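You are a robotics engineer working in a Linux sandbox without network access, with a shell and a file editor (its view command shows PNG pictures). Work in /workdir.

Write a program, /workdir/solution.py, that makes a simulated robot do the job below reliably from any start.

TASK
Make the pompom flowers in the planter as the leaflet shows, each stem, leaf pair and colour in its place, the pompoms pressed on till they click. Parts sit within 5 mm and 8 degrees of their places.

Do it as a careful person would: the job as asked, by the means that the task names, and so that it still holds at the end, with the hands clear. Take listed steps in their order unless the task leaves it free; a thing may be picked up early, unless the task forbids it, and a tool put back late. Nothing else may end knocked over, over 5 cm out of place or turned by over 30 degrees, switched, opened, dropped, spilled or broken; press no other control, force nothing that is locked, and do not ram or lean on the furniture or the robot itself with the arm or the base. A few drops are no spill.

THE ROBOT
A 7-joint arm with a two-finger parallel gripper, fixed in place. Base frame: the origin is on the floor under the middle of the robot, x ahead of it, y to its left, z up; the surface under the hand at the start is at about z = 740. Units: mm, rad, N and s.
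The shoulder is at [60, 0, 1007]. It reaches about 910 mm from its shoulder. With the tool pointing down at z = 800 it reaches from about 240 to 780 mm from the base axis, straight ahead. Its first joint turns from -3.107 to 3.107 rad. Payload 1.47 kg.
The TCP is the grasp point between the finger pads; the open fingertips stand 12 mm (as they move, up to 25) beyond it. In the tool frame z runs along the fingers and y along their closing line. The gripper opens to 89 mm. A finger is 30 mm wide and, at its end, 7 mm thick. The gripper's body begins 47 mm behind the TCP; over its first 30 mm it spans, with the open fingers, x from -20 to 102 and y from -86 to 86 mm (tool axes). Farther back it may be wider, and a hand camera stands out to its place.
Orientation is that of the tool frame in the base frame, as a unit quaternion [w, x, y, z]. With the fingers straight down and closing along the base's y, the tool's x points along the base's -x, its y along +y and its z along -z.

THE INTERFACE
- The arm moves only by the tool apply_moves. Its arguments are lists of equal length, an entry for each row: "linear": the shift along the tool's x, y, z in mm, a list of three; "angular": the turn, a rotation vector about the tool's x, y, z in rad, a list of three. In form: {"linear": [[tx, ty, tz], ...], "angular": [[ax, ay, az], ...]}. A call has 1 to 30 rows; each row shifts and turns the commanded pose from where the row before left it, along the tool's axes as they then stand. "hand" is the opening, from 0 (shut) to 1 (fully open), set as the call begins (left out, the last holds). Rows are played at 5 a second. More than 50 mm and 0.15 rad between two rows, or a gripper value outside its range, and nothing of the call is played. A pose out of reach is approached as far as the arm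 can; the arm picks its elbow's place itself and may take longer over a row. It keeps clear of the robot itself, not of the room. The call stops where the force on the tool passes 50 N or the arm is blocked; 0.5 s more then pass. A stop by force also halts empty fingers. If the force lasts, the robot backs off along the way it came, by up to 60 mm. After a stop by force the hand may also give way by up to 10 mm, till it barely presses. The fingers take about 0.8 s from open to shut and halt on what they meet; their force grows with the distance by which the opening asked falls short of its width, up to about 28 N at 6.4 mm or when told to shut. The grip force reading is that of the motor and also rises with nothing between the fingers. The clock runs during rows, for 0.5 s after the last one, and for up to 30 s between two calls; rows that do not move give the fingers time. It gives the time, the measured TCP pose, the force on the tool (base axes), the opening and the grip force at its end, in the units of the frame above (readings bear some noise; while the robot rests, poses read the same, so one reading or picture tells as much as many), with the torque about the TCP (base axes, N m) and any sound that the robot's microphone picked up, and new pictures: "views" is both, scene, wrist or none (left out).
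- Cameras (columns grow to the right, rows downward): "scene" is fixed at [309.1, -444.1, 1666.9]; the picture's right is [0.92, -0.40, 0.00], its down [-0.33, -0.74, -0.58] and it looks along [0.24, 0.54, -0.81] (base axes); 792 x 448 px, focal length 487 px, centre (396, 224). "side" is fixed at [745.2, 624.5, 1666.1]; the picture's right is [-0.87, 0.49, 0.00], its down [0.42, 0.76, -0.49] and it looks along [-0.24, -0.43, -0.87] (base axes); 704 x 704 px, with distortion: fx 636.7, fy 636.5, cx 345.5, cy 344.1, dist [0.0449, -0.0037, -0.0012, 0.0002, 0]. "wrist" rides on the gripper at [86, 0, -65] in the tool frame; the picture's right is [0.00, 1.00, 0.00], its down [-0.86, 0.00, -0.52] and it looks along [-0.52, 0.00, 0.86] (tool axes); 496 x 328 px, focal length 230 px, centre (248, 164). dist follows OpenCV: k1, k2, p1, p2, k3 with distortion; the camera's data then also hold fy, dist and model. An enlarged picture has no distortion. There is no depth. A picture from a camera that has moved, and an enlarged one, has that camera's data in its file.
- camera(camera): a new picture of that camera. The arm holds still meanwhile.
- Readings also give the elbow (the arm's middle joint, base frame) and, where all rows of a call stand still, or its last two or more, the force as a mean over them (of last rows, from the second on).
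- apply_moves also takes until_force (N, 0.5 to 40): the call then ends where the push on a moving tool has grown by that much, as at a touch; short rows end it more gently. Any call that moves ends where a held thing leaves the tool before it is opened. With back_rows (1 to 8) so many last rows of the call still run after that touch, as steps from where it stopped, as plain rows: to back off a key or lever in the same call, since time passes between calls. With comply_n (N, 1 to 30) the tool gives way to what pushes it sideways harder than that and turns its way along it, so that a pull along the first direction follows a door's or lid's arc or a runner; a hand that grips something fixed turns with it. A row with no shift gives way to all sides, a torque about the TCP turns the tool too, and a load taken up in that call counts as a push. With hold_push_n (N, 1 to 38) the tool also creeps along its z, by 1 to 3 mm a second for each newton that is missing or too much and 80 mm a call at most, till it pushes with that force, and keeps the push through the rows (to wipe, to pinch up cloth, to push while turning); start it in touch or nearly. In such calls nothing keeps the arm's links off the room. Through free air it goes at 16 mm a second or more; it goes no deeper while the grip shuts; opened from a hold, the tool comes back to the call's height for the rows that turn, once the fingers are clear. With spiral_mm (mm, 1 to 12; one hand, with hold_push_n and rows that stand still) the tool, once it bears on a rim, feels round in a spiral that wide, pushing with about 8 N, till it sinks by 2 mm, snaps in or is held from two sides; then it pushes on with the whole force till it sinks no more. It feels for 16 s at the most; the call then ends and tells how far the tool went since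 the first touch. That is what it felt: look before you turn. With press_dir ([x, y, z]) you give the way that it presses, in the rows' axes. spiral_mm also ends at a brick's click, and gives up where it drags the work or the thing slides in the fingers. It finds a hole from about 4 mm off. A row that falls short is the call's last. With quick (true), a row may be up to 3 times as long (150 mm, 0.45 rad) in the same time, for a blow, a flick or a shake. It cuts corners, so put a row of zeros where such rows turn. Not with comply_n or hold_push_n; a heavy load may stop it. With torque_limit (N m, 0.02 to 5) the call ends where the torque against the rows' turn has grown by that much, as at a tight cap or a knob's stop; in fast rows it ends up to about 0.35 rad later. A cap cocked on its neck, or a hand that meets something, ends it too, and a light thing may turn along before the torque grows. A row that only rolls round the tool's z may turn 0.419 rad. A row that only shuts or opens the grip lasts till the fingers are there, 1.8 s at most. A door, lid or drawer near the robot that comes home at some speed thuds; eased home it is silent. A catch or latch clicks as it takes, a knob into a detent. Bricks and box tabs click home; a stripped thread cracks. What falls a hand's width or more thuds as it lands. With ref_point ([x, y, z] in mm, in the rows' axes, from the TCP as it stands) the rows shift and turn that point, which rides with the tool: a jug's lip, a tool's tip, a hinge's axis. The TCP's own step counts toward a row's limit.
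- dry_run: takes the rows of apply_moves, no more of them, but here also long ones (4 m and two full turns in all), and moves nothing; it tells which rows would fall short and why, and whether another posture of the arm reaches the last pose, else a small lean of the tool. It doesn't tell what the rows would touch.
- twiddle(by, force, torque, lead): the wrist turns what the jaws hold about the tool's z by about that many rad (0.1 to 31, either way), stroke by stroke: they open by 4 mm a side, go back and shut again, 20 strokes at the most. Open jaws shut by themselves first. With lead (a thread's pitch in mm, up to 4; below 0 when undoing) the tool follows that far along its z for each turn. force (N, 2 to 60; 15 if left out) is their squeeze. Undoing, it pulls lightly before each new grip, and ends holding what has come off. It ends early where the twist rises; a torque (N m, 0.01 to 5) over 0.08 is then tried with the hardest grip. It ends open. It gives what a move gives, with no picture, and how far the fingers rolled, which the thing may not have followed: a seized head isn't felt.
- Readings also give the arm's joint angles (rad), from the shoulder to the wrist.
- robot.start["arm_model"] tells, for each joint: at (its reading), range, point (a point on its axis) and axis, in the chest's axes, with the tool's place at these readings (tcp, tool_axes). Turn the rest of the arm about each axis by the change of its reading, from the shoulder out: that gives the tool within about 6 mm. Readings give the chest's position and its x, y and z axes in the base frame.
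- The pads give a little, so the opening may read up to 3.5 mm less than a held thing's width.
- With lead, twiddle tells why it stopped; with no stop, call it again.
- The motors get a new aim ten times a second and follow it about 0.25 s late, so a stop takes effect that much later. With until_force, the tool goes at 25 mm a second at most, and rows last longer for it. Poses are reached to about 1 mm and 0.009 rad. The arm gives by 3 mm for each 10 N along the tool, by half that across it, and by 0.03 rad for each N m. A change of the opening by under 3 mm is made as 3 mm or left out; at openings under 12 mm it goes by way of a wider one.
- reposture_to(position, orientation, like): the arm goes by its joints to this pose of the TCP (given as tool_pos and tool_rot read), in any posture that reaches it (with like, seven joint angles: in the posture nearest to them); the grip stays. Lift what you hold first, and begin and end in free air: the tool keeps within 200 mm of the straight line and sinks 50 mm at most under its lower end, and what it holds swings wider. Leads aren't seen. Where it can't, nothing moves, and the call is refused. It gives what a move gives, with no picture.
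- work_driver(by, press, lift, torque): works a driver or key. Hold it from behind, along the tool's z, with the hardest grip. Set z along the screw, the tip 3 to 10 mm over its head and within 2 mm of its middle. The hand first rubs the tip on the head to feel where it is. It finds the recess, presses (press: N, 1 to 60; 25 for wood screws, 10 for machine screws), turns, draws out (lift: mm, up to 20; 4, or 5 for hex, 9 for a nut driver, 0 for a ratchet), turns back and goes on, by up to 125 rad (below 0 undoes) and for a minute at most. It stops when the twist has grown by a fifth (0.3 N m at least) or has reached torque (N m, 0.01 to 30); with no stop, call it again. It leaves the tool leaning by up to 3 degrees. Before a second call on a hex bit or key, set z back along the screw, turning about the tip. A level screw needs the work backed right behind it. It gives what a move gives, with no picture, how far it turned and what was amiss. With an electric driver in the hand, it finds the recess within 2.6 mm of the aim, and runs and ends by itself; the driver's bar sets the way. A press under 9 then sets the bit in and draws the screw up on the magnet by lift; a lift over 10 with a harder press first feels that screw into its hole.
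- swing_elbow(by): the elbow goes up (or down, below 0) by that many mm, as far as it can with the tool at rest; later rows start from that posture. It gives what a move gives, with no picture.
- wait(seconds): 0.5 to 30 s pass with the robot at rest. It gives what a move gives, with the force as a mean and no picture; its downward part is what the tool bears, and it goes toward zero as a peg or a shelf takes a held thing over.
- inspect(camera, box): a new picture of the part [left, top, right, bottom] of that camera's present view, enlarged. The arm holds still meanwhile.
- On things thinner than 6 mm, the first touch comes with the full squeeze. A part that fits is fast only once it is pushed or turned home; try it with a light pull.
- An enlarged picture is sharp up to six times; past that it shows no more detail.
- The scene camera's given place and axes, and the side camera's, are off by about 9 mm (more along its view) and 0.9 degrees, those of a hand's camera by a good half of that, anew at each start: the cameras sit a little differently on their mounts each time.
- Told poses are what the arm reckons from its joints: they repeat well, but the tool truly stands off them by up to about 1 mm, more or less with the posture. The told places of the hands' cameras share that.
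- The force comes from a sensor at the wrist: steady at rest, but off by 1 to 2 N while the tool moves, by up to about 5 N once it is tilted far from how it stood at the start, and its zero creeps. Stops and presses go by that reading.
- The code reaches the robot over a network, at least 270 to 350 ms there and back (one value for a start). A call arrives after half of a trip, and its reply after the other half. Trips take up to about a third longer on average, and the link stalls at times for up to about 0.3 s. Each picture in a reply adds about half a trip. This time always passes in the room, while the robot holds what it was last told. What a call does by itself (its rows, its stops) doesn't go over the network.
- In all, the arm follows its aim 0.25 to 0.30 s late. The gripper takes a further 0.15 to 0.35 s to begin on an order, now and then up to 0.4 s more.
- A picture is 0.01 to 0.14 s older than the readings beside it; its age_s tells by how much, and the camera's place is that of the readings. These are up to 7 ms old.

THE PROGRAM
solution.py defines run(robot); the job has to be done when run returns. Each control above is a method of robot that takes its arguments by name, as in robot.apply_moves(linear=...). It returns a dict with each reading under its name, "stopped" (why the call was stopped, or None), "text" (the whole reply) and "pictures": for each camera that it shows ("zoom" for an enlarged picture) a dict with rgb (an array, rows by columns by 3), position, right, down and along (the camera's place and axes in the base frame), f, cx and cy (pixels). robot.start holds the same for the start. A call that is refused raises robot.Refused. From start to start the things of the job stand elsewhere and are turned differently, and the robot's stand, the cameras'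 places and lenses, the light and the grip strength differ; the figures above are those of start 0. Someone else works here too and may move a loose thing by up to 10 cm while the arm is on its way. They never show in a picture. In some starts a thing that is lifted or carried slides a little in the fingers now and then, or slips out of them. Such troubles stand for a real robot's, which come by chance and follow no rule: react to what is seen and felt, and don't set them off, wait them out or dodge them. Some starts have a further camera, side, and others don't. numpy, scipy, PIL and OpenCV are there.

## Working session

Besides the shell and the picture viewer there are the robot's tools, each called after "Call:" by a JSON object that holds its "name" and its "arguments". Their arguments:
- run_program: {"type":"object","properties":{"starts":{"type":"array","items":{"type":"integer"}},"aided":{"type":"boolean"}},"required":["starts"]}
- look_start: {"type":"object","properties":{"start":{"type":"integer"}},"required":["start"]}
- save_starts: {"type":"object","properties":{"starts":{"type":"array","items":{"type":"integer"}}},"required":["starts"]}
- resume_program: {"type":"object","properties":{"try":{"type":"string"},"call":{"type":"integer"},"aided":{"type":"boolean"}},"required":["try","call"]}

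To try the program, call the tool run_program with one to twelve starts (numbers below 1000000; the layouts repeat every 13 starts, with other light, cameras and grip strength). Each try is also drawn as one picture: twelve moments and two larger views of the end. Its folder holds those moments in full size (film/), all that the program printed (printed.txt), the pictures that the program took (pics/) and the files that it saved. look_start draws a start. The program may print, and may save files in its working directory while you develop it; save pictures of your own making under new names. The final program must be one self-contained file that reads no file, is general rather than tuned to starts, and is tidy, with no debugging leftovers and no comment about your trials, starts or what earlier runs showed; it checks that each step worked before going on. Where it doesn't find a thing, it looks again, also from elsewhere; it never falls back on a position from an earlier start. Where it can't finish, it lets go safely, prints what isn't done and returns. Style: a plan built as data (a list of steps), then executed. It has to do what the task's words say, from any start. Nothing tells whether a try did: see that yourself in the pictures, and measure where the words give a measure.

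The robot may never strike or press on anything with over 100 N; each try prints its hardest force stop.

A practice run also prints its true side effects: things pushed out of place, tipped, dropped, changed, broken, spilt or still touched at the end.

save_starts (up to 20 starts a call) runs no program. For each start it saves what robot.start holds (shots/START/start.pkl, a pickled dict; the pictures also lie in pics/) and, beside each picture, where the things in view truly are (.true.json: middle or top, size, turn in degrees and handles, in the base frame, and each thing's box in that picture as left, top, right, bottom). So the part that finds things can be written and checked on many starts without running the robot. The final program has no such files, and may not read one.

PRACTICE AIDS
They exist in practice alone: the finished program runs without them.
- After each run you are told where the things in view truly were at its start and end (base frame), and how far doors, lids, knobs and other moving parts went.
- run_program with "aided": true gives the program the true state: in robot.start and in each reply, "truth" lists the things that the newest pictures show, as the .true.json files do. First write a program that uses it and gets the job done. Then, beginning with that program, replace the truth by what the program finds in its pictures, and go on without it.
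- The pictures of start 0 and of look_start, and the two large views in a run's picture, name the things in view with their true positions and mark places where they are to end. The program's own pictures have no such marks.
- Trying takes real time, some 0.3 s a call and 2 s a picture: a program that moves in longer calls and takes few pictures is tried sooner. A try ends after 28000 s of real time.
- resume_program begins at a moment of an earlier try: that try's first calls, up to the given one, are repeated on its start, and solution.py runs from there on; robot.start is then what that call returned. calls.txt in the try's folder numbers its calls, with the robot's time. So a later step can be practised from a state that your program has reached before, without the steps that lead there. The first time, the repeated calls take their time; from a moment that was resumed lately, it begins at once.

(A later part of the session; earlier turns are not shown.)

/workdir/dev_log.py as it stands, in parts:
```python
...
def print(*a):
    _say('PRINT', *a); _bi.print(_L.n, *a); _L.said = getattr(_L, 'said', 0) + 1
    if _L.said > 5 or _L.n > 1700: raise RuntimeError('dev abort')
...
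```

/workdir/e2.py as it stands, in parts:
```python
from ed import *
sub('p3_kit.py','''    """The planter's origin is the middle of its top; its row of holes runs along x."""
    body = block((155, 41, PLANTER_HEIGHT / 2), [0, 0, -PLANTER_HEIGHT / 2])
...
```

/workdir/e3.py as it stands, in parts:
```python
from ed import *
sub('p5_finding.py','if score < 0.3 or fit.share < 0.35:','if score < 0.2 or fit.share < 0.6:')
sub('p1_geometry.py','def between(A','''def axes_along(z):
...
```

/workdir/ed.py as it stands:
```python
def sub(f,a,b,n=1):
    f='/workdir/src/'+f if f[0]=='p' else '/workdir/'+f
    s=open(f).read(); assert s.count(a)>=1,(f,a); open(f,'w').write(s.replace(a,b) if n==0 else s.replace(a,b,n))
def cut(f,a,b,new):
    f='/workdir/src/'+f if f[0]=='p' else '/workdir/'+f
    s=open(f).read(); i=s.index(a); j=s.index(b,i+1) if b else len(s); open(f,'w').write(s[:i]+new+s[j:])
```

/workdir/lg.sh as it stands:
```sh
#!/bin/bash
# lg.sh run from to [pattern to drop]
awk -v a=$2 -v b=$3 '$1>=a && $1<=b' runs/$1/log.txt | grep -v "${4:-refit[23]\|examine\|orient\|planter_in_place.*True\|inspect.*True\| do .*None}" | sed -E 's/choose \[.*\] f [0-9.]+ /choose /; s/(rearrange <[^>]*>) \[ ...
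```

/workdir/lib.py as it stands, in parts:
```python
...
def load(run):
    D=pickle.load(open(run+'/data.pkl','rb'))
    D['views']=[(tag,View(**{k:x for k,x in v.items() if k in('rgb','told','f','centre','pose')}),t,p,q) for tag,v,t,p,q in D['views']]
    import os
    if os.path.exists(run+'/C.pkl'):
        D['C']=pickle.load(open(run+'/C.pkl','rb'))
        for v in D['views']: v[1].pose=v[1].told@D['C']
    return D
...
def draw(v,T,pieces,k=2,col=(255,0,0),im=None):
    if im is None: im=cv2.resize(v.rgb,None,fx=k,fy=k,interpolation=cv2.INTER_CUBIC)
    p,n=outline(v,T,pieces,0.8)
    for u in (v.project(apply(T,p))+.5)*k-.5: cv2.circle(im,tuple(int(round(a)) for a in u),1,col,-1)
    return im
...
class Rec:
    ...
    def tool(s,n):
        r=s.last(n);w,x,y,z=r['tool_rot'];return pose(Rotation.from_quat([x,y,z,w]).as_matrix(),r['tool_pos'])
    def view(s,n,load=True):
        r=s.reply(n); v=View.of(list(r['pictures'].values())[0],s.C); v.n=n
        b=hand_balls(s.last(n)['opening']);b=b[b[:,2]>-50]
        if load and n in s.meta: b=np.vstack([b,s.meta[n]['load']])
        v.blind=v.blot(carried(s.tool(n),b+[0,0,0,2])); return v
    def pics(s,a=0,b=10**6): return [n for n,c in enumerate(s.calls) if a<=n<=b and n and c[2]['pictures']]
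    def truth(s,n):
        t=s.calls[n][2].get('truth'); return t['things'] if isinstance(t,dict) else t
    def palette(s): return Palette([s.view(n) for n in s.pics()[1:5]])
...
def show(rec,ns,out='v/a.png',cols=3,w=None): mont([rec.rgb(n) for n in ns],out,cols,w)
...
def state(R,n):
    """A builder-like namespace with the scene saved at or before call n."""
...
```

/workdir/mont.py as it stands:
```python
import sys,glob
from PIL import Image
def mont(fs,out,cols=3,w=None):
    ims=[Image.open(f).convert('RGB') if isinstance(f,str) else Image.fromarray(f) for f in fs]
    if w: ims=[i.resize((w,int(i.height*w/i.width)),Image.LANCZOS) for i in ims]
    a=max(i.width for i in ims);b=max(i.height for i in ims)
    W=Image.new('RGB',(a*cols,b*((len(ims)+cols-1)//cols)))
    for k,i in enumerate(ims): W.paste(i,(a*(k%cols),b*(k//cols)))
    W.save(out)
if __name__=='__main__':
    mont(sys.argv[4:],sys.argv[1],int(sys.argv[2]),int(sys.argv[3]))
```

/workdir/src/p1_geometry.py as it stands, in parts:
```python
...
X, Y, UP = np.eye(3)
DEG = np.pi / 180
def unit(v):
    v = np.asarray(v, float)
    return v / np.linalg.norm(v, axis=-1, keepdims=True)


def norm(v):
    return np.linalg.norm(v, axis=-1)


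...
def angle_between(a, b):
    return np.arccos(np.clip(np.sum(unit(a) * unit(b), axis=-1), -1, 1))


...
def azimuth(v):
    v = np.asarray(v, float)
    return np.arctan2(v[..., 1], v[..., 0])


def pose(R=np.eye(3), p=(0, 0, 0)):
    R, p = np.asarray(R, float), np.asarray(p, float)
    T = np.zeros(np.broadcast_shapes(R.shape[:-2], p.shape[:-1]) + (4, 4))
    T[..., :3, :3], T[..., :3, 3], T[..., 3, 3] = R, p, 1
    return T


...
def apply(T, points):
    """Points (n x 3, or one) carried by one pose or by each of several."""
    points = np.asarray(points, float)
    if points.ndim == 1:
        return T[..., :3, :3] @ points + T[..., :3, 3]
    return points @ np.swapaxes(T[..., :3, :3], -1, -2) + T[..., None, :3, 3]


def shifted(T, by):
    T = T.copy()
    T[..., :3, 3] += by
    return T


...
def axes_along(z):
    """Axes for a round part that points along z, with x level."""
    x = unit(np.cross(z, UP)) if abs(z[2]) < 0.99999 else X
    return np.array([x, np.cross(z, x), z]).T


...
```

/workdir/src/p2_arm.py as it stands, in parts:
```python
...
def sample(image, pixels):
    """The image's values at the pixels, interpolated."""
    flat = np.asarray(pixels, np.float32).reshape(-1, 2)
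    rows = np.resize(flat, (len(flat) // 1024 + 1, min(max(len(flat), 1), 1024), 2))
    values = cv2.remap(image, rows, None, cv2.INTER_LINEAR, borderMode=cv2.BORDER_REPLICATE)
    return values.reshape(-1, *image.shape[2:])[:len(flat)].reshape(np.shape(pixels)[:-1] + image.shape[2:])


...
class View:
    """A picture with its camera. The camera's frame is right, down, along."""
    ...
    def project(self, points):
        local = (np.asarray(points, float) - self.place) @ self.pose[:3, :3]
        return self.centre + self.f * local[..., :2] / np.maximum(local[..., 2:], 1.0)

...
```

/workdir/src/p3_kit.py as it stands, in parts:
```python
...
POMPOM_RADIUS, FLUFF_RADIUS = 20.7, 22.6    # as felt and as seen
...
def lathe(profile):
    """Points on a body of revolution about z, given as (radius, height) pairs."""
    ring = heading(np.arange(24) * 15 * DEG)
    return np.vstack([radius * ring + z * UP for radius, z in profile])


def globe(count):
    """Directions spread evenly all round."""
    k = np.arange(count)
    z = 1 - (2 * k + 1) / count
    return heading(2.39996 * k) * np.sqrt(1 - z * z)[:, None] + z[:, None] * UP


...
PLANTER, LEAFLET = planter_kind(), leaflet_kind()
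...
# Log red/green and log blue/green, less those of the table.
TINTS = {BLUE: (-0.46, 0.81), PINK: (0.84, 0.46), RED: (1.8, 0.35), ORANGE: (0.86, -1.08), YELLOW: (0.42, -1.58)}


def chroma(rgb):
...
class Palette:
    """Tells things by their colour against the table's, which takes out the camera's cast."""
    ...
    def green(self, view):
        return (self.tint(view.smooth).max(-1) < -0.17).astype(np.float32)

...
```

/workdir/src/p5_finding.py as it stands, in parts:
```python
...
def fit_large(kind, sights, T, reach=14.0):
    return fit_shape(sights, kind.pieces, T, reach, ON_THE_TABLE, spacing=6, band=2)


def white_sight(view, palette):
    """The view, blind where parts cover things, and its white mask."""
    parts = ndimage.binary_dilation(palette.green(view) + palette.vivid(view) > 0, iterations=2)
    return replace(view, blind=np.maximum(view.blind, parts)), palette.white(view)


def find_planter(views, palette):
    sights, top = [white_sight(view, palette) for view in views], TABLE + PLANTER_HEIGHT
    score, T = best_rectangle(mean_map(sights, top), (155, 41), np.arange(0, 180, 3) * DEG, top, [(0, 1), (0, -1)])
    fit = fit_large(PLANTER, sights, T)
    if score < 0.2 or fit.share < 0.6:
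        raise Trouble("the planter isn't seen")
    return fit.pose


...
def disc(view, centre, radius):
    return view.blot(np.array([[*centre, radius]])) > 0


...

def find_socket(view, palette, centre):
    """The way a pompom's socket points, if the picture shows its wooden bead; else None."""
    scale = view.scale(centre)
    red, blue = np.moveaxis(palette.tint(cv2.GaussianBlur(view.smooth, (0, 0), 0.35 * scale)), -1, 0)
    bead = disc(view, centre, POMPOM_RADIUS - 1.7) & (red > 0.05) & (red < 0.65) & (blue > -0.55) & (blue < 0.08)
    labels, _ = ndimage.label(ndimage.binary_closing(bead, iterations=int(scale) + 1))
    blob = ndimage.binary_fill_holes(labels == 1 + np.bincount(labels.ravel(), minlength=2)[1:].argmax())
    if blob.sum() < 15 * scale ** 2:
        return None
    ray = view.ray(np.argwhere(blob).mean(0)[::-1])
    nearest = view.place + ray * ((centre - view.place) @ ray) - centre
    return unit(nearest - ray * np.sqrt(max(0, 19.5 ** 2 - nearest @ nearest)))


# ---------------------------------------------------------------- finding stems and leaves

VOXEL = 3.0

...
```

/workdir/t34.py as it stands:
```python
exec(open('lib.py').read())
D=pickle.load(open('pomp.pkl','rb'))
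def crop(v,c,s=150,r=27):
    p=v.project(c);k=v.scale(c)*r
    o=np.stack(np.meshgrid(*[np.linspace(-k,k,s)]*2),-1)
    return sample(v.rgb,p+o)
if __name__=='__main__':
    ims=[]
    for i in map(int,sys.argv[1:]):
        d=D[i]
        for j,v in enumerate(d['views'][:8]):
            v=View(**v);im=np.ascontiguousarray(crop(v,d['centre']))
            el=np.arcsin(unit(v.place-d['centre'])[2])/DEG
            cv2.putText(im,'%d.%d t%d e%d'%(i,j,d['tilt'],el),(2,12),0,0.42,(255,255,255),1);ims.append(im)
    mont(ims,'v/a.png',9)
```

View /workdir/v/a.png

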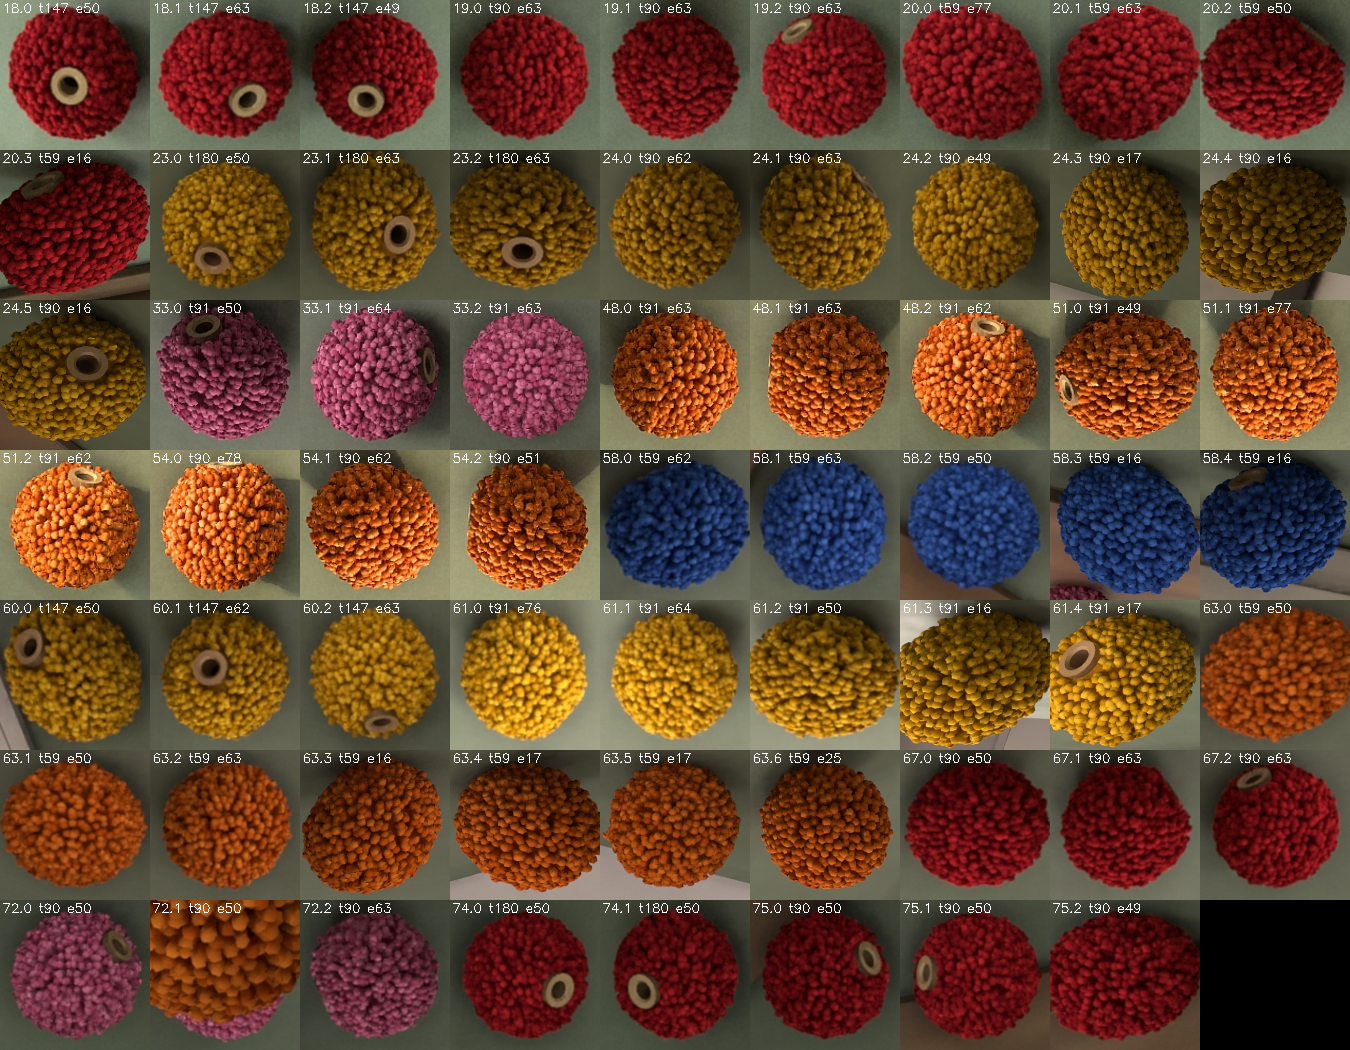

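```bash
cd /workdir; cat > t35.py <<'E'
exec(open('t34.py').read().split('if __name__')[0])
WOOD=np.array([0.3,-0.22])
WAYS=globe(9000)
AX=np.array([axes_along(w) for w in WAYS])
def fs(view,palette,centre):
    scale=view.scale(centre)
    tint=palette.tint(cv2.GaussianBlur(view.smooth,(0,0),0.25*scale))
    own=np.median(tint[disc(view,centre,POMPOM_RADIUS)],0)
    wooden=np.float32(np.clip(1-norm(tint-WOOD)/norm(own-WOOD),0,1)*(1-palette.green(view)))
    facing=np.sum(WAYS*unit(view.place-centre-20*WAYS),1)
    A=pose(AX[facing>0.2],centre)
    bead,tufts=(sample(wooden,view.project(apply(A,lathe([p])))) for p in ((5.0,20.0),(9.5,19.5)))
    score=np.percentile(bead,25,axis=1)-np.median(tufts,axis=1)
    k=score.argmax()
    w=np.maximum(0,score-0.7*score[k])*(A[:,:3,2]@A[k,:3,2]>0.97)
    way=unit(w@A[:,:3,2]) if score[k]>0 else UP
    return score[k],way,way@unit(view.place-centre-20*way)
rows=[]
for i,d in enumerate(D):
    pal=Palette.__new__(Palette);pal.table_chroma=d['chroma']
    for j,v in enumerate(d['views']):
        s,w,f=fs(View(**v),pal,d['centre'])
        rows.append((s,i,j,d['colour'][:3],d['tilt'],angle_between(w,-UP)/DEG,azimuth(w)/DEG,f,d['truth']['yaw']))
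rows.sort(reverse=True)
for r in rows[:62]: print('%.2f %d.%d %s true %d est %.0f az %.0f facing %.2f yaw %.0f'%r)
E
time python t35.py 2>&1 | cut -c1-200 | paste - - 
```

```text
0.97 24.5 yel true 90 est 91 az -151 facing 0.96 yaw -60	0.97 61.4 yel true 91 est 93 az 148 facing 0.65 yaw 60
0.97 60.0 yel true 147 est 147 az -90 facing 0.61 yaw -166	0.97 60.1 yel true 147 est 148 az -88 facing 0.95 yaw -166
0.96 23.0 yel true 180 est 179 az -100 facing 0.74 yaw -157	0.95 74.0 red true 180 est 178 az -59 facing 0.73 yaw -18
0.95 23.1 yel true 180 est 179 az -173 facing 0.87 yaw -157	0.95 74.1 red true 180 est 179 az 136 facing 0.75 yaw -18
0.94 18.1 red true 147 est 148 az -48 facing 0.78 yaw 150	0.94 18.2 red true 147 est 147 az -43 facing 0.87 yaw 150
0.94 18.0 red true 147 est 149 az -46 facing 0.97 yaw 150	0.93 60.2 yel true 147 est 149 az -93 facing 0.53 yaw -166
0.91 75.0 red true 90 est 87 az 156 facing 0.50 yaw -112	0.91 23.2 yel true 180 est 178 az 139 facing 0.86 yaw -157
0.91 67.2 red true 90 est 91 az -114 facing 0.42 yaw 157	0.90 20.3 red true 59 est 60 az -89 facing 0.37 yaw -116
0.89 58.4 blu true 59 est 57 az -83 facing 0.27 yaw -135	0.89 75.1 red true 90 est 91 az 159 facing 0.47 yaw -112
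0.85 33.0 pin true 91 est 90 az -32 facing 0.51 yaw -125	0.84 72.0 pin true 90 est 89 az 83 facing 0.46 yaw 172
0.82 48.2 ora true 91 est 90 az 84 facing 0.41 yaw 175	0.82 19.2 red true 90 est 93 az 90 facing 0.39 yaw 0
0.81 51.2 ora true 91 est 91 az 87 facing 0.43 yaw -179	0.77 33.1 pin true 91 est 90 az -35 facing 0.30 yaw -125
0.69 51.0 ora true 91 est 89 az 89 facing 0.28 yaw -179	0.68 57.5 ora true 33 est 35 az 65 facing 0.22 yaw -162
0.35 20.2 red true 59 est 66 az -89 facing 0.22 yaw -116	0.34 53.2 ora true 59 est 126 az 106 facing 0.21 yaw -85
0.30 40.2 ora true 60 est 120 az 140 facing 0.33 yaw -132	0.29 55.0 ora true 59 est 146 az 158 facing 0.83 yaw 68
0.28 47.2 ora true 59 est 146 az 93 facing 0.47 yaw 33	0.28 32.1 pin true 59 est 66 az 138 facing 0.21 yaw 69
0.27 38.2 ora true 90 est 99 az 108 facing 0.23 yaw -28	0.27 39.0 ora true 90 est 93 az 122 facing 0.22 yaw -152
0.27 56.1 ora true 33 est 115 az 137 facing 0.22 yaw 152	0.26 36.2 ora true 0 est 93 az 163 facing 0.31 yaw 133
0.24 36.1 ora true 0 est 104 az 173 facing 0.75 yaw 133	0.24 53.0 ora true 59 est 129 az 155 facing 0.64 yaw -85
0.24 57.8 ora true 33 est 115 az 173 facing 0.40 yaw -162	0.23 38.0 ora true 90 est 129 az 160 facing 0.54 yaw -28
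0.22 54.0 ora true 90 est 105 az -179 facing 0.24 yaw -8	0.22 52.2 ora true 0 est 144 az 168 facing 0.62 yaw -136
0.22 55.1 ora true 59 est 142 az 148 facing 0.51 yaw 68	0.21 50.0 ora true 59 est 120 az 144 facing 0.57 yaw -44
0.21 56.0 ora true 33 est 109 az 140 facing 0.69 yaw 152	0.21 45.1 ora true 33 est 119 az 163 facing 0.26 yaw -108
0.20 46.0 ora true 59 est 101 az 148 facing 0.21 yaw -41	0.20 55.2 ora true 59 est 158 az 122 facing 0.54 yaw 68
0.19 36.0 ora true 0 est 102 az 125 facing 0.66 yaw 133	0.18 24.1 yel true 90 est 93 az -147 facing 0.23 yaw -60
0.18 37.0 ora true 33 est 108 az -170 facing 0.31 yaw -165	0.18 43.2 ora true 59 est 145 az 170 facing 0.21 yaw 89
0.18 54.2 ora true 90 est 156 az -117 facing 0.56 yaw -8	0.17 43.0 ora true 59 est 138 az 166 facing 0.72 yaw 89
0.17 46.1 ora true 59 est 138 az 81 facing 0.51 yaw -41	0.17 35.1 yel true 0 est 129 az 140 facing 0.97 yaw -163
0.17 38.1 ora true 90 est 134 az 90 facing 0.30 yaw -28	0.16 35.0 yel true 0 est 140 az 168 facing 0.63 yaw -163
0.16 40.0 ora true 60 est 122 az 150 facing 0.43 yaw -132	0.15 47.1 ora true 59 est 148 az 104 facing 0.54 yaw 33
0.15 49.2 ora true 0 est 141 az 122 facing 0.40 yaw -105	0.15 51.1 ora true 91 est 123 az 153 facing 0.30 yaw -179
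real	0m8.852s
user	0m7.812s
sys	0m1.237s
```

```bash
cd /workdir; python - <<'E' 2>&1 | cut -c1-2500
import pickle
D=pickle.load(open('/workdir/pomp.pkl','rb'))
for i,d in enumerate(D):
    if d['centre'][2]>764: print(i,d['tilt'],'%.1f/%.0f'%(d['centre'][2],d['truth']['centre'][2]),end=' | ')
E
ls runs/022_start2; python - <<'E' 2>&1 | tail -5 | cut -c1-300
import os;os.chdir('/workdir')
exec(open('lib.py').read())
R=Rec('022_start2'); ns=R.pics(0,45); print(ns)
show(R,ns[1:],cols=4,w=400)
E
```

```text
0 0 766.4/766 | 1 0 765.9/766 | 2 0 766.4/766 | 3 0 765.8/766 | 4 0 766.4/766 | 5 0 766.2/766 | 6 0 766.2/766 | 7 0 766.3/766 | 8 0 766.7/766 | 9 0 766.5/766 | 11 0 766.3/766 | 12 0 766.4/766 | 13 0 766.3/766 | 14 0 765.9/766 | 15 0 765.5/766 | 16 0 766.2/766 | 17 0 765.8/766 | 22 0 766.5/766 | 26 0 766.8/766 | 27 0 766.5/766 | 28 0 766.2/766 | 29 0 767.3/766 | 30 0 766.7/766 | 31 0 766.6/766 | 32 59 766.8/767 | 34 0 766.9/766 | 35 0 766.8/766 | 36 0 766.1/766 | 66 0 766.6/766 | 69 0 766.2/766 | 70 0 766.1/766 | 71 0 766.2/766 | 
calls.txt
film
film.png
log.txt
pics
printed.txt
rec.pkl
solution.py
[1, 10, 12, 14, 16, 24, 26, 28, 30, 32, 35, 37, 39, 41, 43, 45]
```

View /workdir/v/a.png

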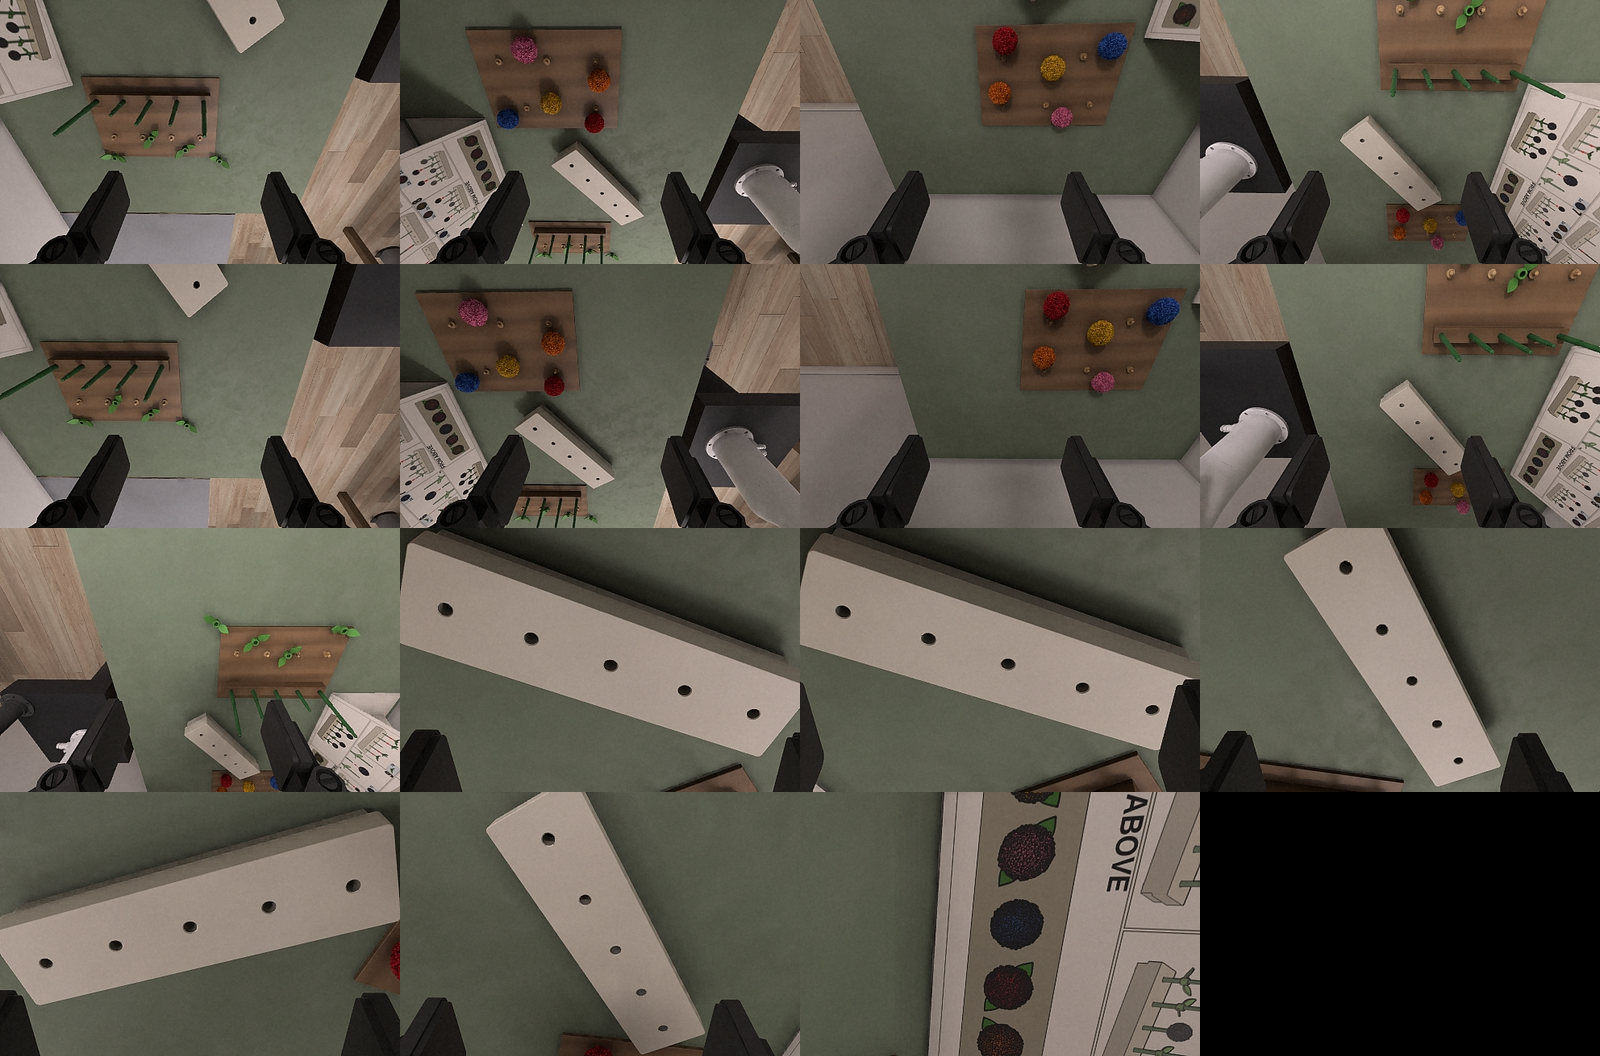

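```bash
cd /workdir; python - <<'E'
from ed import *
sub('p5_finding.py','if score < 0.2 or fit.share < 0.6:','if score < 0.2 or score < 0.3 and fit.share < 0.6:')
cut('p5_finding.py','def find_socket(','\n\n# ---------------------------------------------------------------- finding stems','''@cache
def socket_poses():
    """Poses about a pompom's middle whose z points each way that its socket might."""
    return pose([axes_along(way) for way in globe(9000)])


def find_socket(view, palette, centre):
    """The way a pompom's socket points, if the picture shows its wooden bead amid the tufts; else None."""
    tint = palette.tint(cv2.GaussianBlur(view.smooth, (0, 0), 0.25 * view.scale(centre)))
    own = np.median(tint[disc(view, centre, POMPOM_RADIUS)], axis=0)
    wooden = np.float32(np.clip(1 - norm(tint - BEAD_TINT) / norm(own - BEAD_TINT), 0, 1) * (1 - palette.green(view)))
    poses = shifted(socket_poses(), centre)
    poses = poses[angle_between(poses[:, :3, 2], view.place - apply(poses, POMPOM.middle)) < 78.5 * DEG]
    bead, tufts = (sample(wooden, view.project(apply(poses, lathe([ring])))) for ring in ((5.0, 20.0), (9.5, 19.5)))
    scores, ways = np.percentile(bead, 25, axis=1) - np.median(tufts, axis=1), poses[:, :3, 2]
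    if scores.max() < 0.5:
        return None
    return unit((np.maximum(0, scores - 0.7 * scores.max()) * (ways @ ways[scores.argmax()] > 0.97)) @ ways)
'''.replace('POMPOM.middle','20 * UP'))
sub('p3_kit.py','YELLOW: (0.42, -1.58)}\n','YELLOW: (0.42, -1.58)}\nBEAD_TINT = np.array([0.3, -0.22])\n')
E
grep -n "upright\b" src/p6_scene.py src/p8_hand.py src/p9_build.py | grep scene.upright; cat runs/022_start{1,2,4,6,7,8,9,11}/printed.txt | cut -c1-150
```

```text
src/p6_scene.py:325:        if not sockets and scene.upright.get(pompom.kind, scene.floor(centre) > TABLE):
src/p8_hand.py:111:        self.scene.upright[kind] = self.load.tilt < 20 * DEG
src/p8_hand.py:121:            self.scene.upright[part.kind] = False
src/p8_hand.py:139:        self.scene.upright[kind] = False
246 leaf pair at hole 1: stopped on the way: stopped in row 7: the held thing left the tool; the commanded pose is now the measured one
321 leaf pair at hole 1: stopped on the way: stopped in row 7: the held thing left the tool; the commanded pose is now the measured one
531 leaf pair at hole 4: stopped on the way: stopped in row 8: the held thing left the tool; the commanded pose is now the measured one
601 leaf pair at hole 4: the leaf pair isn't where it was
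960 red pompom at hole 4: the red pompom isn't seen in its place
1153 All five flowers are built.
dev abort
turns 2 calls 1153 pics 328 sim 2635 real 1493 cpu 129
16 short stem at hole 3: the planter isn't seen
302 leaf pair at hole 5: the leaf pair doesn't come up: stopped in row 10: the held thing left the tool; the commanded pose is now the measured one
482 leaf pair at hole 4: the leaf pair can't be lined up with its place
535 leaf pair at hole 4: the leaf pair isn't where it was
873 pink pompom at hole 2: the pink pompom doesn't go on
928 pink pompom at hole 2: stopped on the way: stopped in row 5: the held thing left the tool; the commanded pose is now the measured one
dev abort
turns 3 calls 928 pics 270 sim 2015 real 1174 cpu 101
351 leaf pair at hole 2: the fingers missed the leaf pair
747 orange pompom at hole 5: the orange pompom can't be stood up
915 orange pompom at hole 5: the orange pompom can't be stood up
1063 orange pompom at hole 5: the orange pompom can't be stood up
1211 orange pompom at hole 5: the orange pompom can't be stood up
1371 orange pompom at hole 5: the orange pompom doesn't go on
dev abort
turns 3 calls 1371 pics 336 sim 3306 real 1818 cpu 119
16 short stem at hole 3: the planter isn't seen
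32 short stem at hole 3: the planter isn't seen
46 short stem at hole 3: the planter isn't seen
60 short stem at hole 3: the planter isn't seen
76 short stem at hole 3: the planter isn't seen
90 short stem at hole 3: the planter isn't seen
dev abort
turns 0 calls 90 pics 27 sim 197 real 90 cpu 8
16 short stem at hole 3: the planter isn't seen
291 leaf pair at hole 5: stopped on the way: stopped in row 2: the held thing left the tool; the commanded pose is now the measured one
343 leaf pair at hole 5: the leaf pair isn't where it was
400 leaf pair at hole 5: no clear way
494 leaf pair at hole 5: the leaf pair can't be taken where it lies
549 leaf pair at hole 5: no clear way
dev abort
turns 0 calls 549 pics 197 sim 1289 real 680 cpu 91
411 leaf pair at hole 4: the leaf pair can't be lined up with its place
847 orange pompom at hole 5: the orange pompom doesn't go on
1083 All five flowers are built.
turns 3 calls 1083 pics 289 sim 2593 real 1519 cpu 110
16 short stem at hole 3: the planter isn't seen
758 red pompom at hole 4: stopped on the way: stopped in row 12: the held thing left the tool; the commanded pose is now the measured one
905 All five flowers are built.
turns 3 calls 905 pics 257 sim 2062 real 1180 cpu 97
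785 All five flowers are built.
turns 3 calls 785 pics 196 sim 1769 real 987 cpu 77
```

```bash
cd /workdir; W=230 ./lg.sh 022_start2 440 484; echo; W=230 ./lg.sh 022_start8 375 412
```

```text
 442 964 take <leaf pair [738.1 412.7 756.4] tilt 0.0 yaw 169 err[ -0.9 -0.3 -50.6] tilt 0 dyaw 0.5> <grip w17 o34 cost 2.6 at [10.5 -0. 30.1] axis [-50. -0. -87.]> -> None (from 430)
 444 969 planter_in_place V444 -> False (from 444)
 450 977 find_planter_again -> None (from 444, cpu 1.0)
 452 984 planter_in_place V452 -> False (from 452)
 458 992 find_planter_again -> None (from 452)
 460 998 planter_in_place V460 -> False (from 460)
 466 1006 find_planter_again -> None (from 460)
 468 1012 planter_in_place V468 -> False (from 468)
 474 1020 find_planter_again -> None (from 468)
 476 1026 planter_in_place V476 -> False (from 476)
 482 1034 find_planter_again -> None (from 476)
 482 1034 PRINT leaf pair at hole 4: the leaf pair can't be lined up with its place

 379 859 find_planter_again -> None (from 373)
 381 866 planter_in_place V381 -> False (from 381)
 387 875 find_planter_again -> None (from 381)
 389 881 planter_in_place V389 -> False (from 389)
 395 889 find_planter_again -> None (from 389, cpu 1.0)
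 397 895 planter_in_place V397 -> False (from 397)
 403 903 find_planter_again -> None (from 397)
 405 910 planter_in_place V405 -> False (from 405)
 411 918 find_planter_again -> None (from 405)
 411 918 PRINT leaf pair at hole 4: the leaf pair can't be lined up with its place
```

```bash
cd /workdir; cat > t36.py <<'E'
exec(open('lib.py').read())
ims=[]
for run,n in (('022_start2',444),('022_start8',381)):
    R=Rec(run);b=state(R,n);v=R.view(n);s=white_sight(v,b.finder.palette)
    f=fit_large(PLANTER,[s],b.scene.planter,8)
    print(f.share,f.length,norm(apply(f.pose, PLANTER.points) - apply(b.scene.planter, PLANTER.points)).max())
    im=draw(v,b.scene.planter,PLANTER.pieces,k=1.5);ims.append(im)
    m=(s[1]*200+(s[0].blind>0.5)*55).astype(np.uint8);ims.append(cv2.resize(np.dstack([m]*3),None,fx=1.5,fy=1.5))
mont(ims,'v/a.png',2)
E
python t36.py 2>&1 | cut -c1-200
```

```text
0.9841269841269841 378 4.360351187238617
0.9523809523809523 378 7.662628015477807
```

View /workdir/v/a.png

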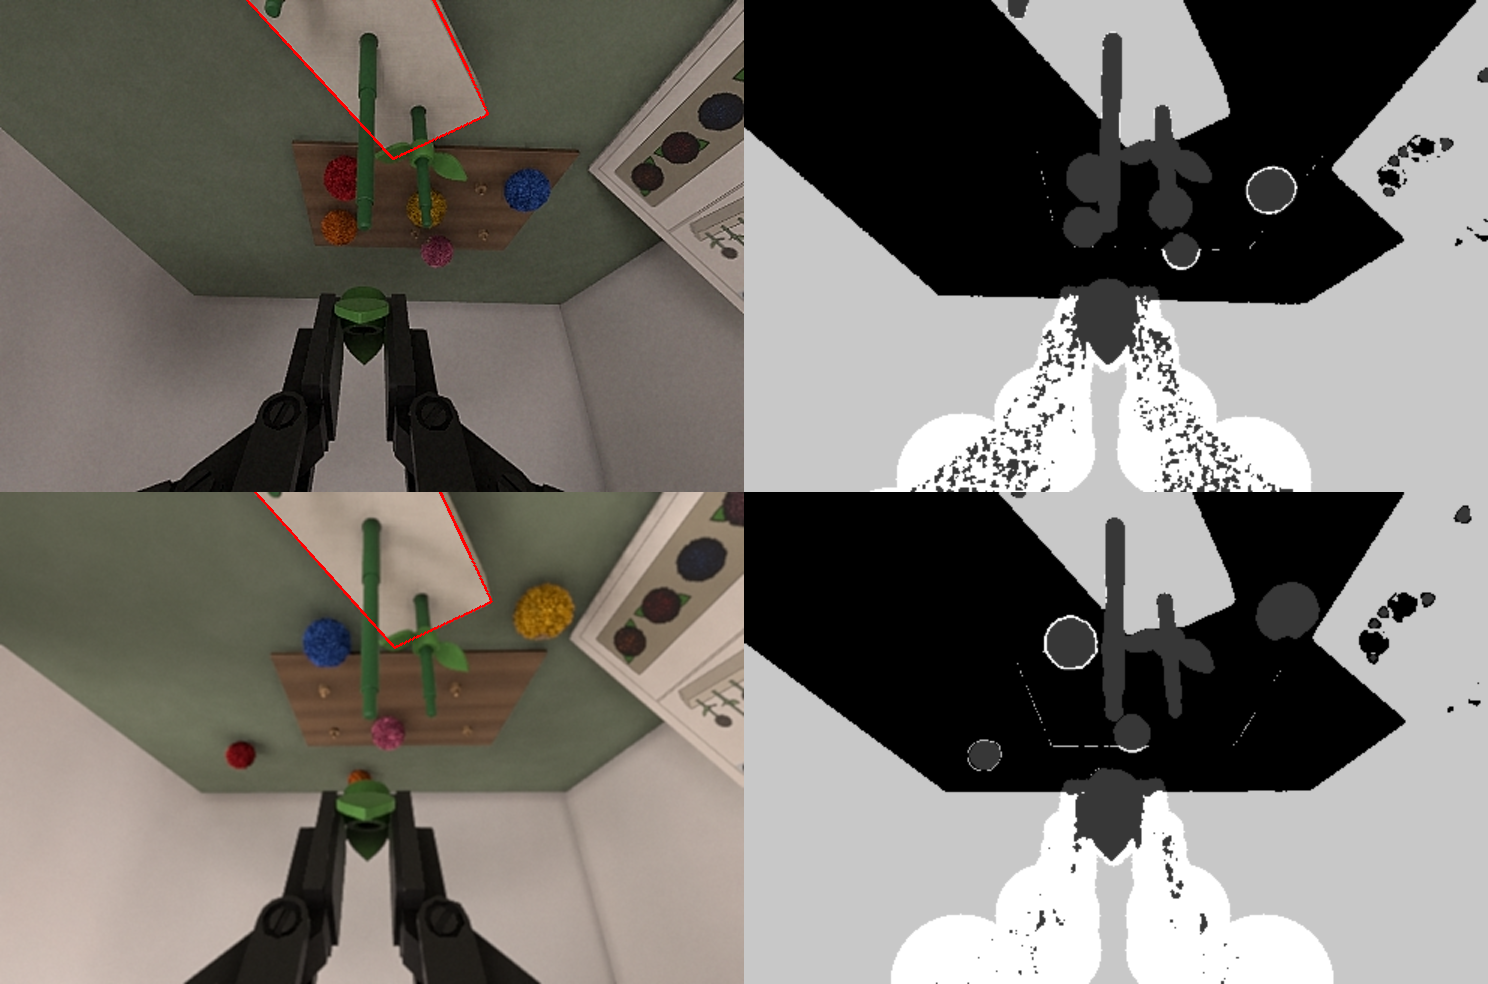

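```bash
cd /workdir; W=250 ./lg.sh 022_start1 915 962 'refit[23]\|planter_in_place.*True'; echo; W=250 ./lg.sh 022_start2 270 303 'refit[23]\|planter_in_place.*True'; echo;  W=250 ./lg.sh 022_start4 318 352 'refit[23]\|planter_in_place.*True'
```

```text
 920 2089 examine [ 615.5 -304.8 764. ] 62.62 -> [[<red pompom [ 614.9 -305.2 765.8] tilt 0.0 err[-0.1 -0.2 -0.2] tilt 0>] [V916 V918 V920]] (from 914)
 920 2089 orient <red pompom [ 614.9 -305.2 765.8] tilt 0.0 err[-0.1 -0.2 -0.2] tilt 0> [V916 V918 V920] -> None (from 920)
 920 2089 locate red pompom -> <red pompom [ 614.9 -305.2 765.8] tilt 0.0 err[-0.1 -0.2 -0.2] tilt 0> (from 914)
 920 2089 choose -> <grip w40 o58 cost 0.7 at [ 0. 0. 26.8] axis [ 0. -0. -100.]> (from 920)
 925 2106 refit1 share 1.00 len 135 moved [-0.2 0.2 -0. ] turned [0. 0. 0.] <red pompom [ 614.7 -305. 765.8] tilt 0.0 err[-0.3 0. -0.2] tilt 0>
 927 2111 refit1 share 1.00 len 145 moved [-0.6 -0.2 -0. ] turned [-0. -0. -0.] <red pompom [ 614.1 -305.2 765.8] tilt 0.0 err[-0.9 -0.2 -0.2] tilt 0>
 933 2122 take <red pompom [ 614.9 -305.2 765.8] tilt 0.0 err[ 0.9 -0.2 -51.2] tilt 0> <grip w40 o58 cost 0.7 at [ 0. 0. 26.8] axis [ 0. -0. -100.]> -> None (from 920)
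 937 2130 refit1 share 0.40 len 88 moved [-0. -0.1 -1.3] turned [ 0. 0. -0.] <red pompom [514.6 -95.3 980.1] tilt 0.1 err[ 8.6 -13.3 8.1] tilt 1>
 937 2130 refit1 share 0.49 len 88 moved [-1. -0.2 -2.4] turned [ 0. -0. 0.] <red pompom [513.7 -95.4 978.9] tilt 0.1 err[ 7.7 -13.4 6.9] tilt 1>
 937 2130 refit1 share 0.71 len 94 moved [-0.2 -0.5 -0. ] turned [ 0.2 0.2 -0. ] <long stem [514.9 -95.8 843.6] tilt 0.2 err[-0.1 0.2 0.6] tilt 0>
 937 2130 aim red pompom@1 V937 -> [[515.1 -96. 921.3] [ 0. -0. 1.]] (from 937)
 941 2136 ! [515.6 -96.1 953.2] F [0.3, -0.8, 0.4] op 40.5 touch
 942 2138 ! [515.7 -96.7 952.2] F [0.4, -0.5, -0.3] op 40.5 touch
 942 2138 lower [515.1 -96. 921.3] [ 0. -0. 1.] 13.70 -> -3.00 (from 937)
 945 2142 refit1 share 0.51 len 88 moved [-0.9 -0.5 1.3] turned [ 0. -0. 0.] <red pompom [514.6 -95.8 979.6] tilt 0.1 err[ 8.6 -13.8 7.6] tilt 3>
 945 2142 refit1 share 0.53 len 90 moved [-1.4 0.6 1.1] turned [ 0. -0. 0.] <red pompom [514.1 -94.7 979.4] tilt 0.1 err[ 8.1 -12.7 7.4] tilt 3>
 945 2142 refit1 share 0.80 len 90 moved [ 0.5 -0.6 -0. ] turned [0.6 0. 0. ] <long stem [515.5 -96. 843.6] tilt 0.6 err[ 0.5 -1. 0.6] tilt 0>
 945 2142 aim red pompom@1 V945 -> [[515.6 -96.9 921.3] [ 0. -0. 1.]] (from 945)
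 949 2148 ! [516.8 -97.3 951.7] F [0.6, -0.7, 0.1] op 40.5 touch
 950 2151 lower [515.6 -96.9 921.3] [ 0. -0. 1.] 13.70 -> 13.93 (from 945)
 951 2152 ! [516.4 -96.8 936.3] F [0.4, -0.5, -0.2] op 54.3 heard: thud
 954 2157 refit1 share 0.00 len 142 moved [0. 0. 0.] turned [0. 0. 0.] <red pompom [515.1 -95.4 927.6] tilt 0.0 err[58.1 22.6 32.6] tilt 0>
 954 2157 inspect red pompom@1 [V954] -> False (from 954)
 960 2166 inspect red pompom@1 [V956 V958 V960] -> False (from 960)
 960 2166 PRINT red pompom at hole 4: the red pompom isn't seen in its place

 274 572 refit1 share 0.95 len 60 moved [-0.1 0.2 0.2] turned [-0.1 -0.2 0.2] <leaf pair [434.8 104.7 939.5] tilt 0.2 yaw 163 err[-0.2 -0.3 0.5] tilt 0 dyaw -0.1>
 274 572 refit1 share 0.86 len 124 moved [ 0.2 -0.3 -0. ] turned [-0. 0.2 -0. ] <medium stem [435.2 104.2 827.2] tilt 0.2 err[-0.8 0.2 0.2] tilt 0>
 274 572 aim leaf pair@-2 V274 -> [[435.5 104.2 888.3] [0. 0. 1.]] (from 274)
 279 585 lower [435.5 104.2 888.3] [0. 0. 1.] 63.30 -> 64.22 (from 274)
 283 592 refit1 share 1.00 len 70 moved [-0. -0.7 0.1] turned [ 0.6 -0. 0.7] <leaf pair [435. 103.7 835.1] tilt 0.6 yaw -17 err[-1. -0.3 1.1] tilt 0 dyaw 0.3>
 283 592 inspect leaf pair@-2 [V283] -> True (from 283)
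 283 592 == advance leaf pair@2 
 290 608 examine [554.2 384.6 756.4] 74.65 -> [[<leaf pair [554. 384.8 756.4] tilt 0.0 yaw 38 err[-1. -0.2 0.4] tilt 0 dyaw 0.4>] [V285 V287 V290]] (from 283)
 290 608 locate leaf pair -> <leaf pair [554. 384.8 756.4] tilt 0.0 yaw 38 err[-1. -0.2 0.4] tilt 0 dyaw 0.4> (from 283)
 290 608 choose -> <grip w17 o34 cost 0.7 at [-7. -0. 27.] axis [ 0. -0. -100.]> (from 290)
 296 625 refit1 share 1.00 len 136 moved [0. 0.4 0. ] turned [-0. 0.1 -0.1] <leaf pair [554. 385.2 756.5] tilt 0.1 yaw 38 err[-1. 0.2 0.5] tilt 0 dyaw 0.3>
 302 635 ! [559.1 389.8 822.4] F [0.2, -0.3, 0.5] op 0.0 stopped in row 10: the held thing left the tool; the commanded pose is now the measured one
 302 635 take <leaf pair [554. 384.8 756.4] tilt 0.0 yaw 38 err[-3. -3.2 0.4] tilt 0 dyaw -0.6> <grip w17 o34 cost 0.7 at [-7. -0. 27.] axis [ 0. -0. -100.]> RAISED Trouble("the leaf pair doesn't come up: stopped in row 10: the held thing left the to
 302 635 PRINT leaf pair at hole 5: the leaf pair doesn't come up: stopped in row 10: the held thing left the tool; the commanded pose is now the measured one

 319 698 refit1 share 0.73 len 82 moved [ 0. -0.2 -0. ] turned [ 0.1 -0. -0. ] <medium stem [ 370.4 -172.3 827.5] tilt 0.1 err[0.4 0.7 0.5] tilt 0>
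 334 723 inspect leaf pair@2 [V330 V332 V334] -> True (from 334)
 334 723 == advance leaf pair@-1 
 341 736 examine [469.8 264.9 749.1] 74.65 -> [[<leaf pair [469.8 264.9 748.5] tilt 90.4 yaw -154 err[ 0.8 0.9 -0.5] tilt 89 dyaw 0.4>] [V336 V339 V341]] (from 334)
 341 736 locate leaf pair -> <leaf pair [469.8 264.9 748.5] tilt 90.4 yaw -154 err[ 0.8 0.9 -0.5] tilt 89 dyaw 0.4> (from 334)
 341 736 choose -> None (from 341)
 341 736 choose -> <grip w67 o84 cost 3.5 at [ 3.9 0. 28. ] axis [-71. 0. -71.]> (from 341)
 346 750 refit1 share 0.97 len 174 moved [-0.1 -0.1 0. ] turned [ 0.1 0.1 -0.2] <leaf pair [469.7 264.8 748.5] tilt 90.3 yaw -154 err[ 0.7 0.8 -0.5] tilt 89 dyaw 0.2>
 351 758 take <leaf pair [469.8 264.9 748.5] tilt 90.4 yaw -154 err[ 6.8 -97.1 -0.5] tilt 90 dyaw 4.4> <grip w67 o84 cost 3.5 at [ 3.9 0. 28. ] axis [-71. 0. -71.]> RAISED Trouble('the fingers missed the leaf pair')
 351 758 rearrange <leaf pair [469.8 264.9 748.5] tilt 90.4 yaw -154 err[ 6.8 -97.1 -0.5] tilt 90 dyaw 4.4> RAISED Trouble('the fingers missed the leaf pair')
 351 758 PRINT leaf pair at hole 2: the fingers missed the leaf pair
```

```bash
cd /workdir; cat > t37.py <<'E'
# gauge events: first refit1 of a load with large truth error
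exec(open('lib.py').read())
import re
ev=[]
for run in sorted(glob.glob('runs/01[6-9]_start*')+glob.glob('runs/0[2-9]?_start*')):
    if not os.path.exists(run+'/log.txt'): continue
    L=open(run+'/log.txt').read().splitlines()
    aims={int(l.split()[0]) for l in L if ' aim ' in l}
    last={}
    for l in L:
        m=re.match(r'\s*(\d+)\s+\d+\s+refit1 share ([\d.]+) len (\d+) moved \[(.*?)\] turned \[(.*?)\] <(.*?) \[(.*?)\] tilt ([\d.]+).*?err\[(.*?)\] tilt (\d+)',l)
        if m and int(m[1]) in aims:
            last.setdefault(int(m[1]),[]).append(m)
    for n,ms in last.items():
        ms=[m for m in ms if m[6]==ms[0][6] and abs(float(m[7].split()[2])-float(ms[0][7].split()[2]))<15]
        e=np.array(ms[-1][9].split(),float)
        if len(ms)>1 or norm(e)>2.2 or float(ms[0][2])<0.7: print(run[5:],n,ms[0][6],[(m[2],m[3],m[4]) for m in ms],e,ms[-1][8],ms[-1][10])
E
python t37.py 2>&1 | cut -c1-220; python - <<'E' 2>&1 | tail -5 | cut -c1-300
import os;os.chdir('/workdir')
exec(open('lib.py').read())
R=Rec('022_start1'); print(R.pics(925,946))
show(R,[935,937,945],cols=3,w=500)
for n in (927,935,937,945): print(n,R.tool(n)[:3,3],R.tool(n)[:3,0],[(t['centre'],t['tilt']) for t in R.truth(n) if t['name']=='pompom head' and norm(np.array(t['centre'])-R.tool(n)[:3,3])<70])
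E
```

```text
018_start0 365 leaf pair [('0.65', '78', '0.2 0.4 0.1')] [-1.1  0.5 -0.6] 1.0 1
018_start10 267 long stem [('0.70', '192', '-1.9 -0.3 -0.1')] [-3.2 -0.4 -0.1] 1.6 0
018_start10 269 long stem [('0.76', '189', '-0.6 -0.7 -0.2')] [-2.5 -1.2 -0.4] 1.3 2
018_start10 280 long stem [('0.70', '184', '-0.9 -0.8 -0.3')] [-2.3 -1.   0.9] 0.1 1
018_start10 288 long stem [('0.72', '192', '-1.  -0.6 -0.3')] [-2.8 -1.  -0.3] 0.1 0
018_start10 296 long stem [('0.66', '183', '-0.8 -1.  -0.2')] [-1.4 -0.8 -0.1] 0.1 0
018_start10 304 long stem [('0.66', '184', '-2.3 -0.6 -0.2')] [-2.7 -0.9 -0.2] 1.3 1
018_start3 341 leaf pair [('0.62', '63', '-0.2 -0.2 -0.2')] [-0.6  0.4 -0. ] 0.6 0
018_start7 81 short stem [('0.65', '122', '-0.5  0.5 -0.2')] [ 0.7  1.1 -0.5] 1.0 0
018_start7 89 short stem [('0.68', '118', '-0.3  0.3 -0.2')] [0.8 1.1 0.8] 0.2 0
018_start7 97 short stem [('0.64', '116', '-0.1  0.6 -0.2')] [1.6 0.5 1.1] 0.5 1
018_start7 105 short stem [('0.66', '116', '-0.7  0.4 -0. ')] [1.1 1.1 1.2] 1.0 1
018_start7 115 short stem [('0.67', '122', '-1.7  0.4  0.1')] [ 0.4  0.7 -0.8] 0.1 0
018_start7 123 short stem [('0.54', '118', '-0.6  0.4 -0.2'), ('0.74', '110', '-2.1  0.4 -2.8')] [ 0.3  0.6 -2. ] 2.3 1
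018_start7 125 short stem [('0.74', '114', ' 0.1  0.1 -0.1')] [ 0.5  0.8 -2.9] 0.5 2
018_start7 133 short stem [('0.68', '118', ' 0.4 -0.2 -0.4')] [ 1.   0.8 -0.1] 0.5 1
018_start7 141 short stem [('0.64', '112', ' 0.   0.1 -0.1')] [ 0.3  0.3 -0.2] 0.5 0
022_start1 897 pink pompom [('0.03', '72', '-0.1  0.1  0.3'), ('1.00', '68', '-1.3 -0.9  4.4')] [-0.2 -1.  -0. ] 0.2 1
022_start1 937 red pompom [('0.40', '88', '-0.  -0.1 -1.3'), ('0.49', '88', '-1.  -0.2 -2.4')] [  7.7 -13.4   6.9] 0.1 1
022_start1 945 red pompom [('0.51', '88', '-0.9 -0.5  1.3'), ('0.53', '90', '-1.4  0.6  1.1')] [  8.1 -12.7   7.4] 0.1 3
022_start8 122 medium stem [('0.93', '144', '-0.6  0.8 -0.4')] [-2.2  0.7 -0.1] 0.1 0
022_start8 195 long stem [('0.93', '196', '-0.3  1.4 -0.4')] [-2.5  1.1 -0.7] 0.3 1
022_start8 225 long stem [('0.70', '166', '-0.6  0.6 -0.1')] [-2.   1.8  0. ] 0.4 1
022_start8 602 blue pompom [('1.00', '88', '-0.   0.6  0.5')] [-1.   1.7  1. ] 0.3 0
022_start8 785 orange pompom [('1.00', '78', '-1.8  1.2  0.7')] [-2.4  0.4  0.1] 0.3 33
022_start8 793 orange pompom [('1.00', '78', '-1.7  1.1  1.5')] [-2.3  0.4  0.2] 0.3 33
022_start8 801 orange pompom [('1.00', '78', '-1.4  0.8  2.1')] [-1.9  0.9 -0.8] 0.1 33
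[925, 927, 935, 937, 945]
927 [ 615.3 -304.   822.4] [ 1. -0.  0.] [([615.0, -305.0, 766.0], 0)]
935 [515.5 -96.5 979.2] [ 0.52 -0.85  0.  ] [([507.0, -83.0, 963.0], 1)]
937 [514.4 -95.6 988. ] [ 0.52 -0.85  0.  ] [([506.0, -82.0, 972.0], 1)]
945 [515.3 -95.7 988.5] [ 0.52 -0.85  0.  ] [([506.0, -82.0, 972.0], 3)]
```

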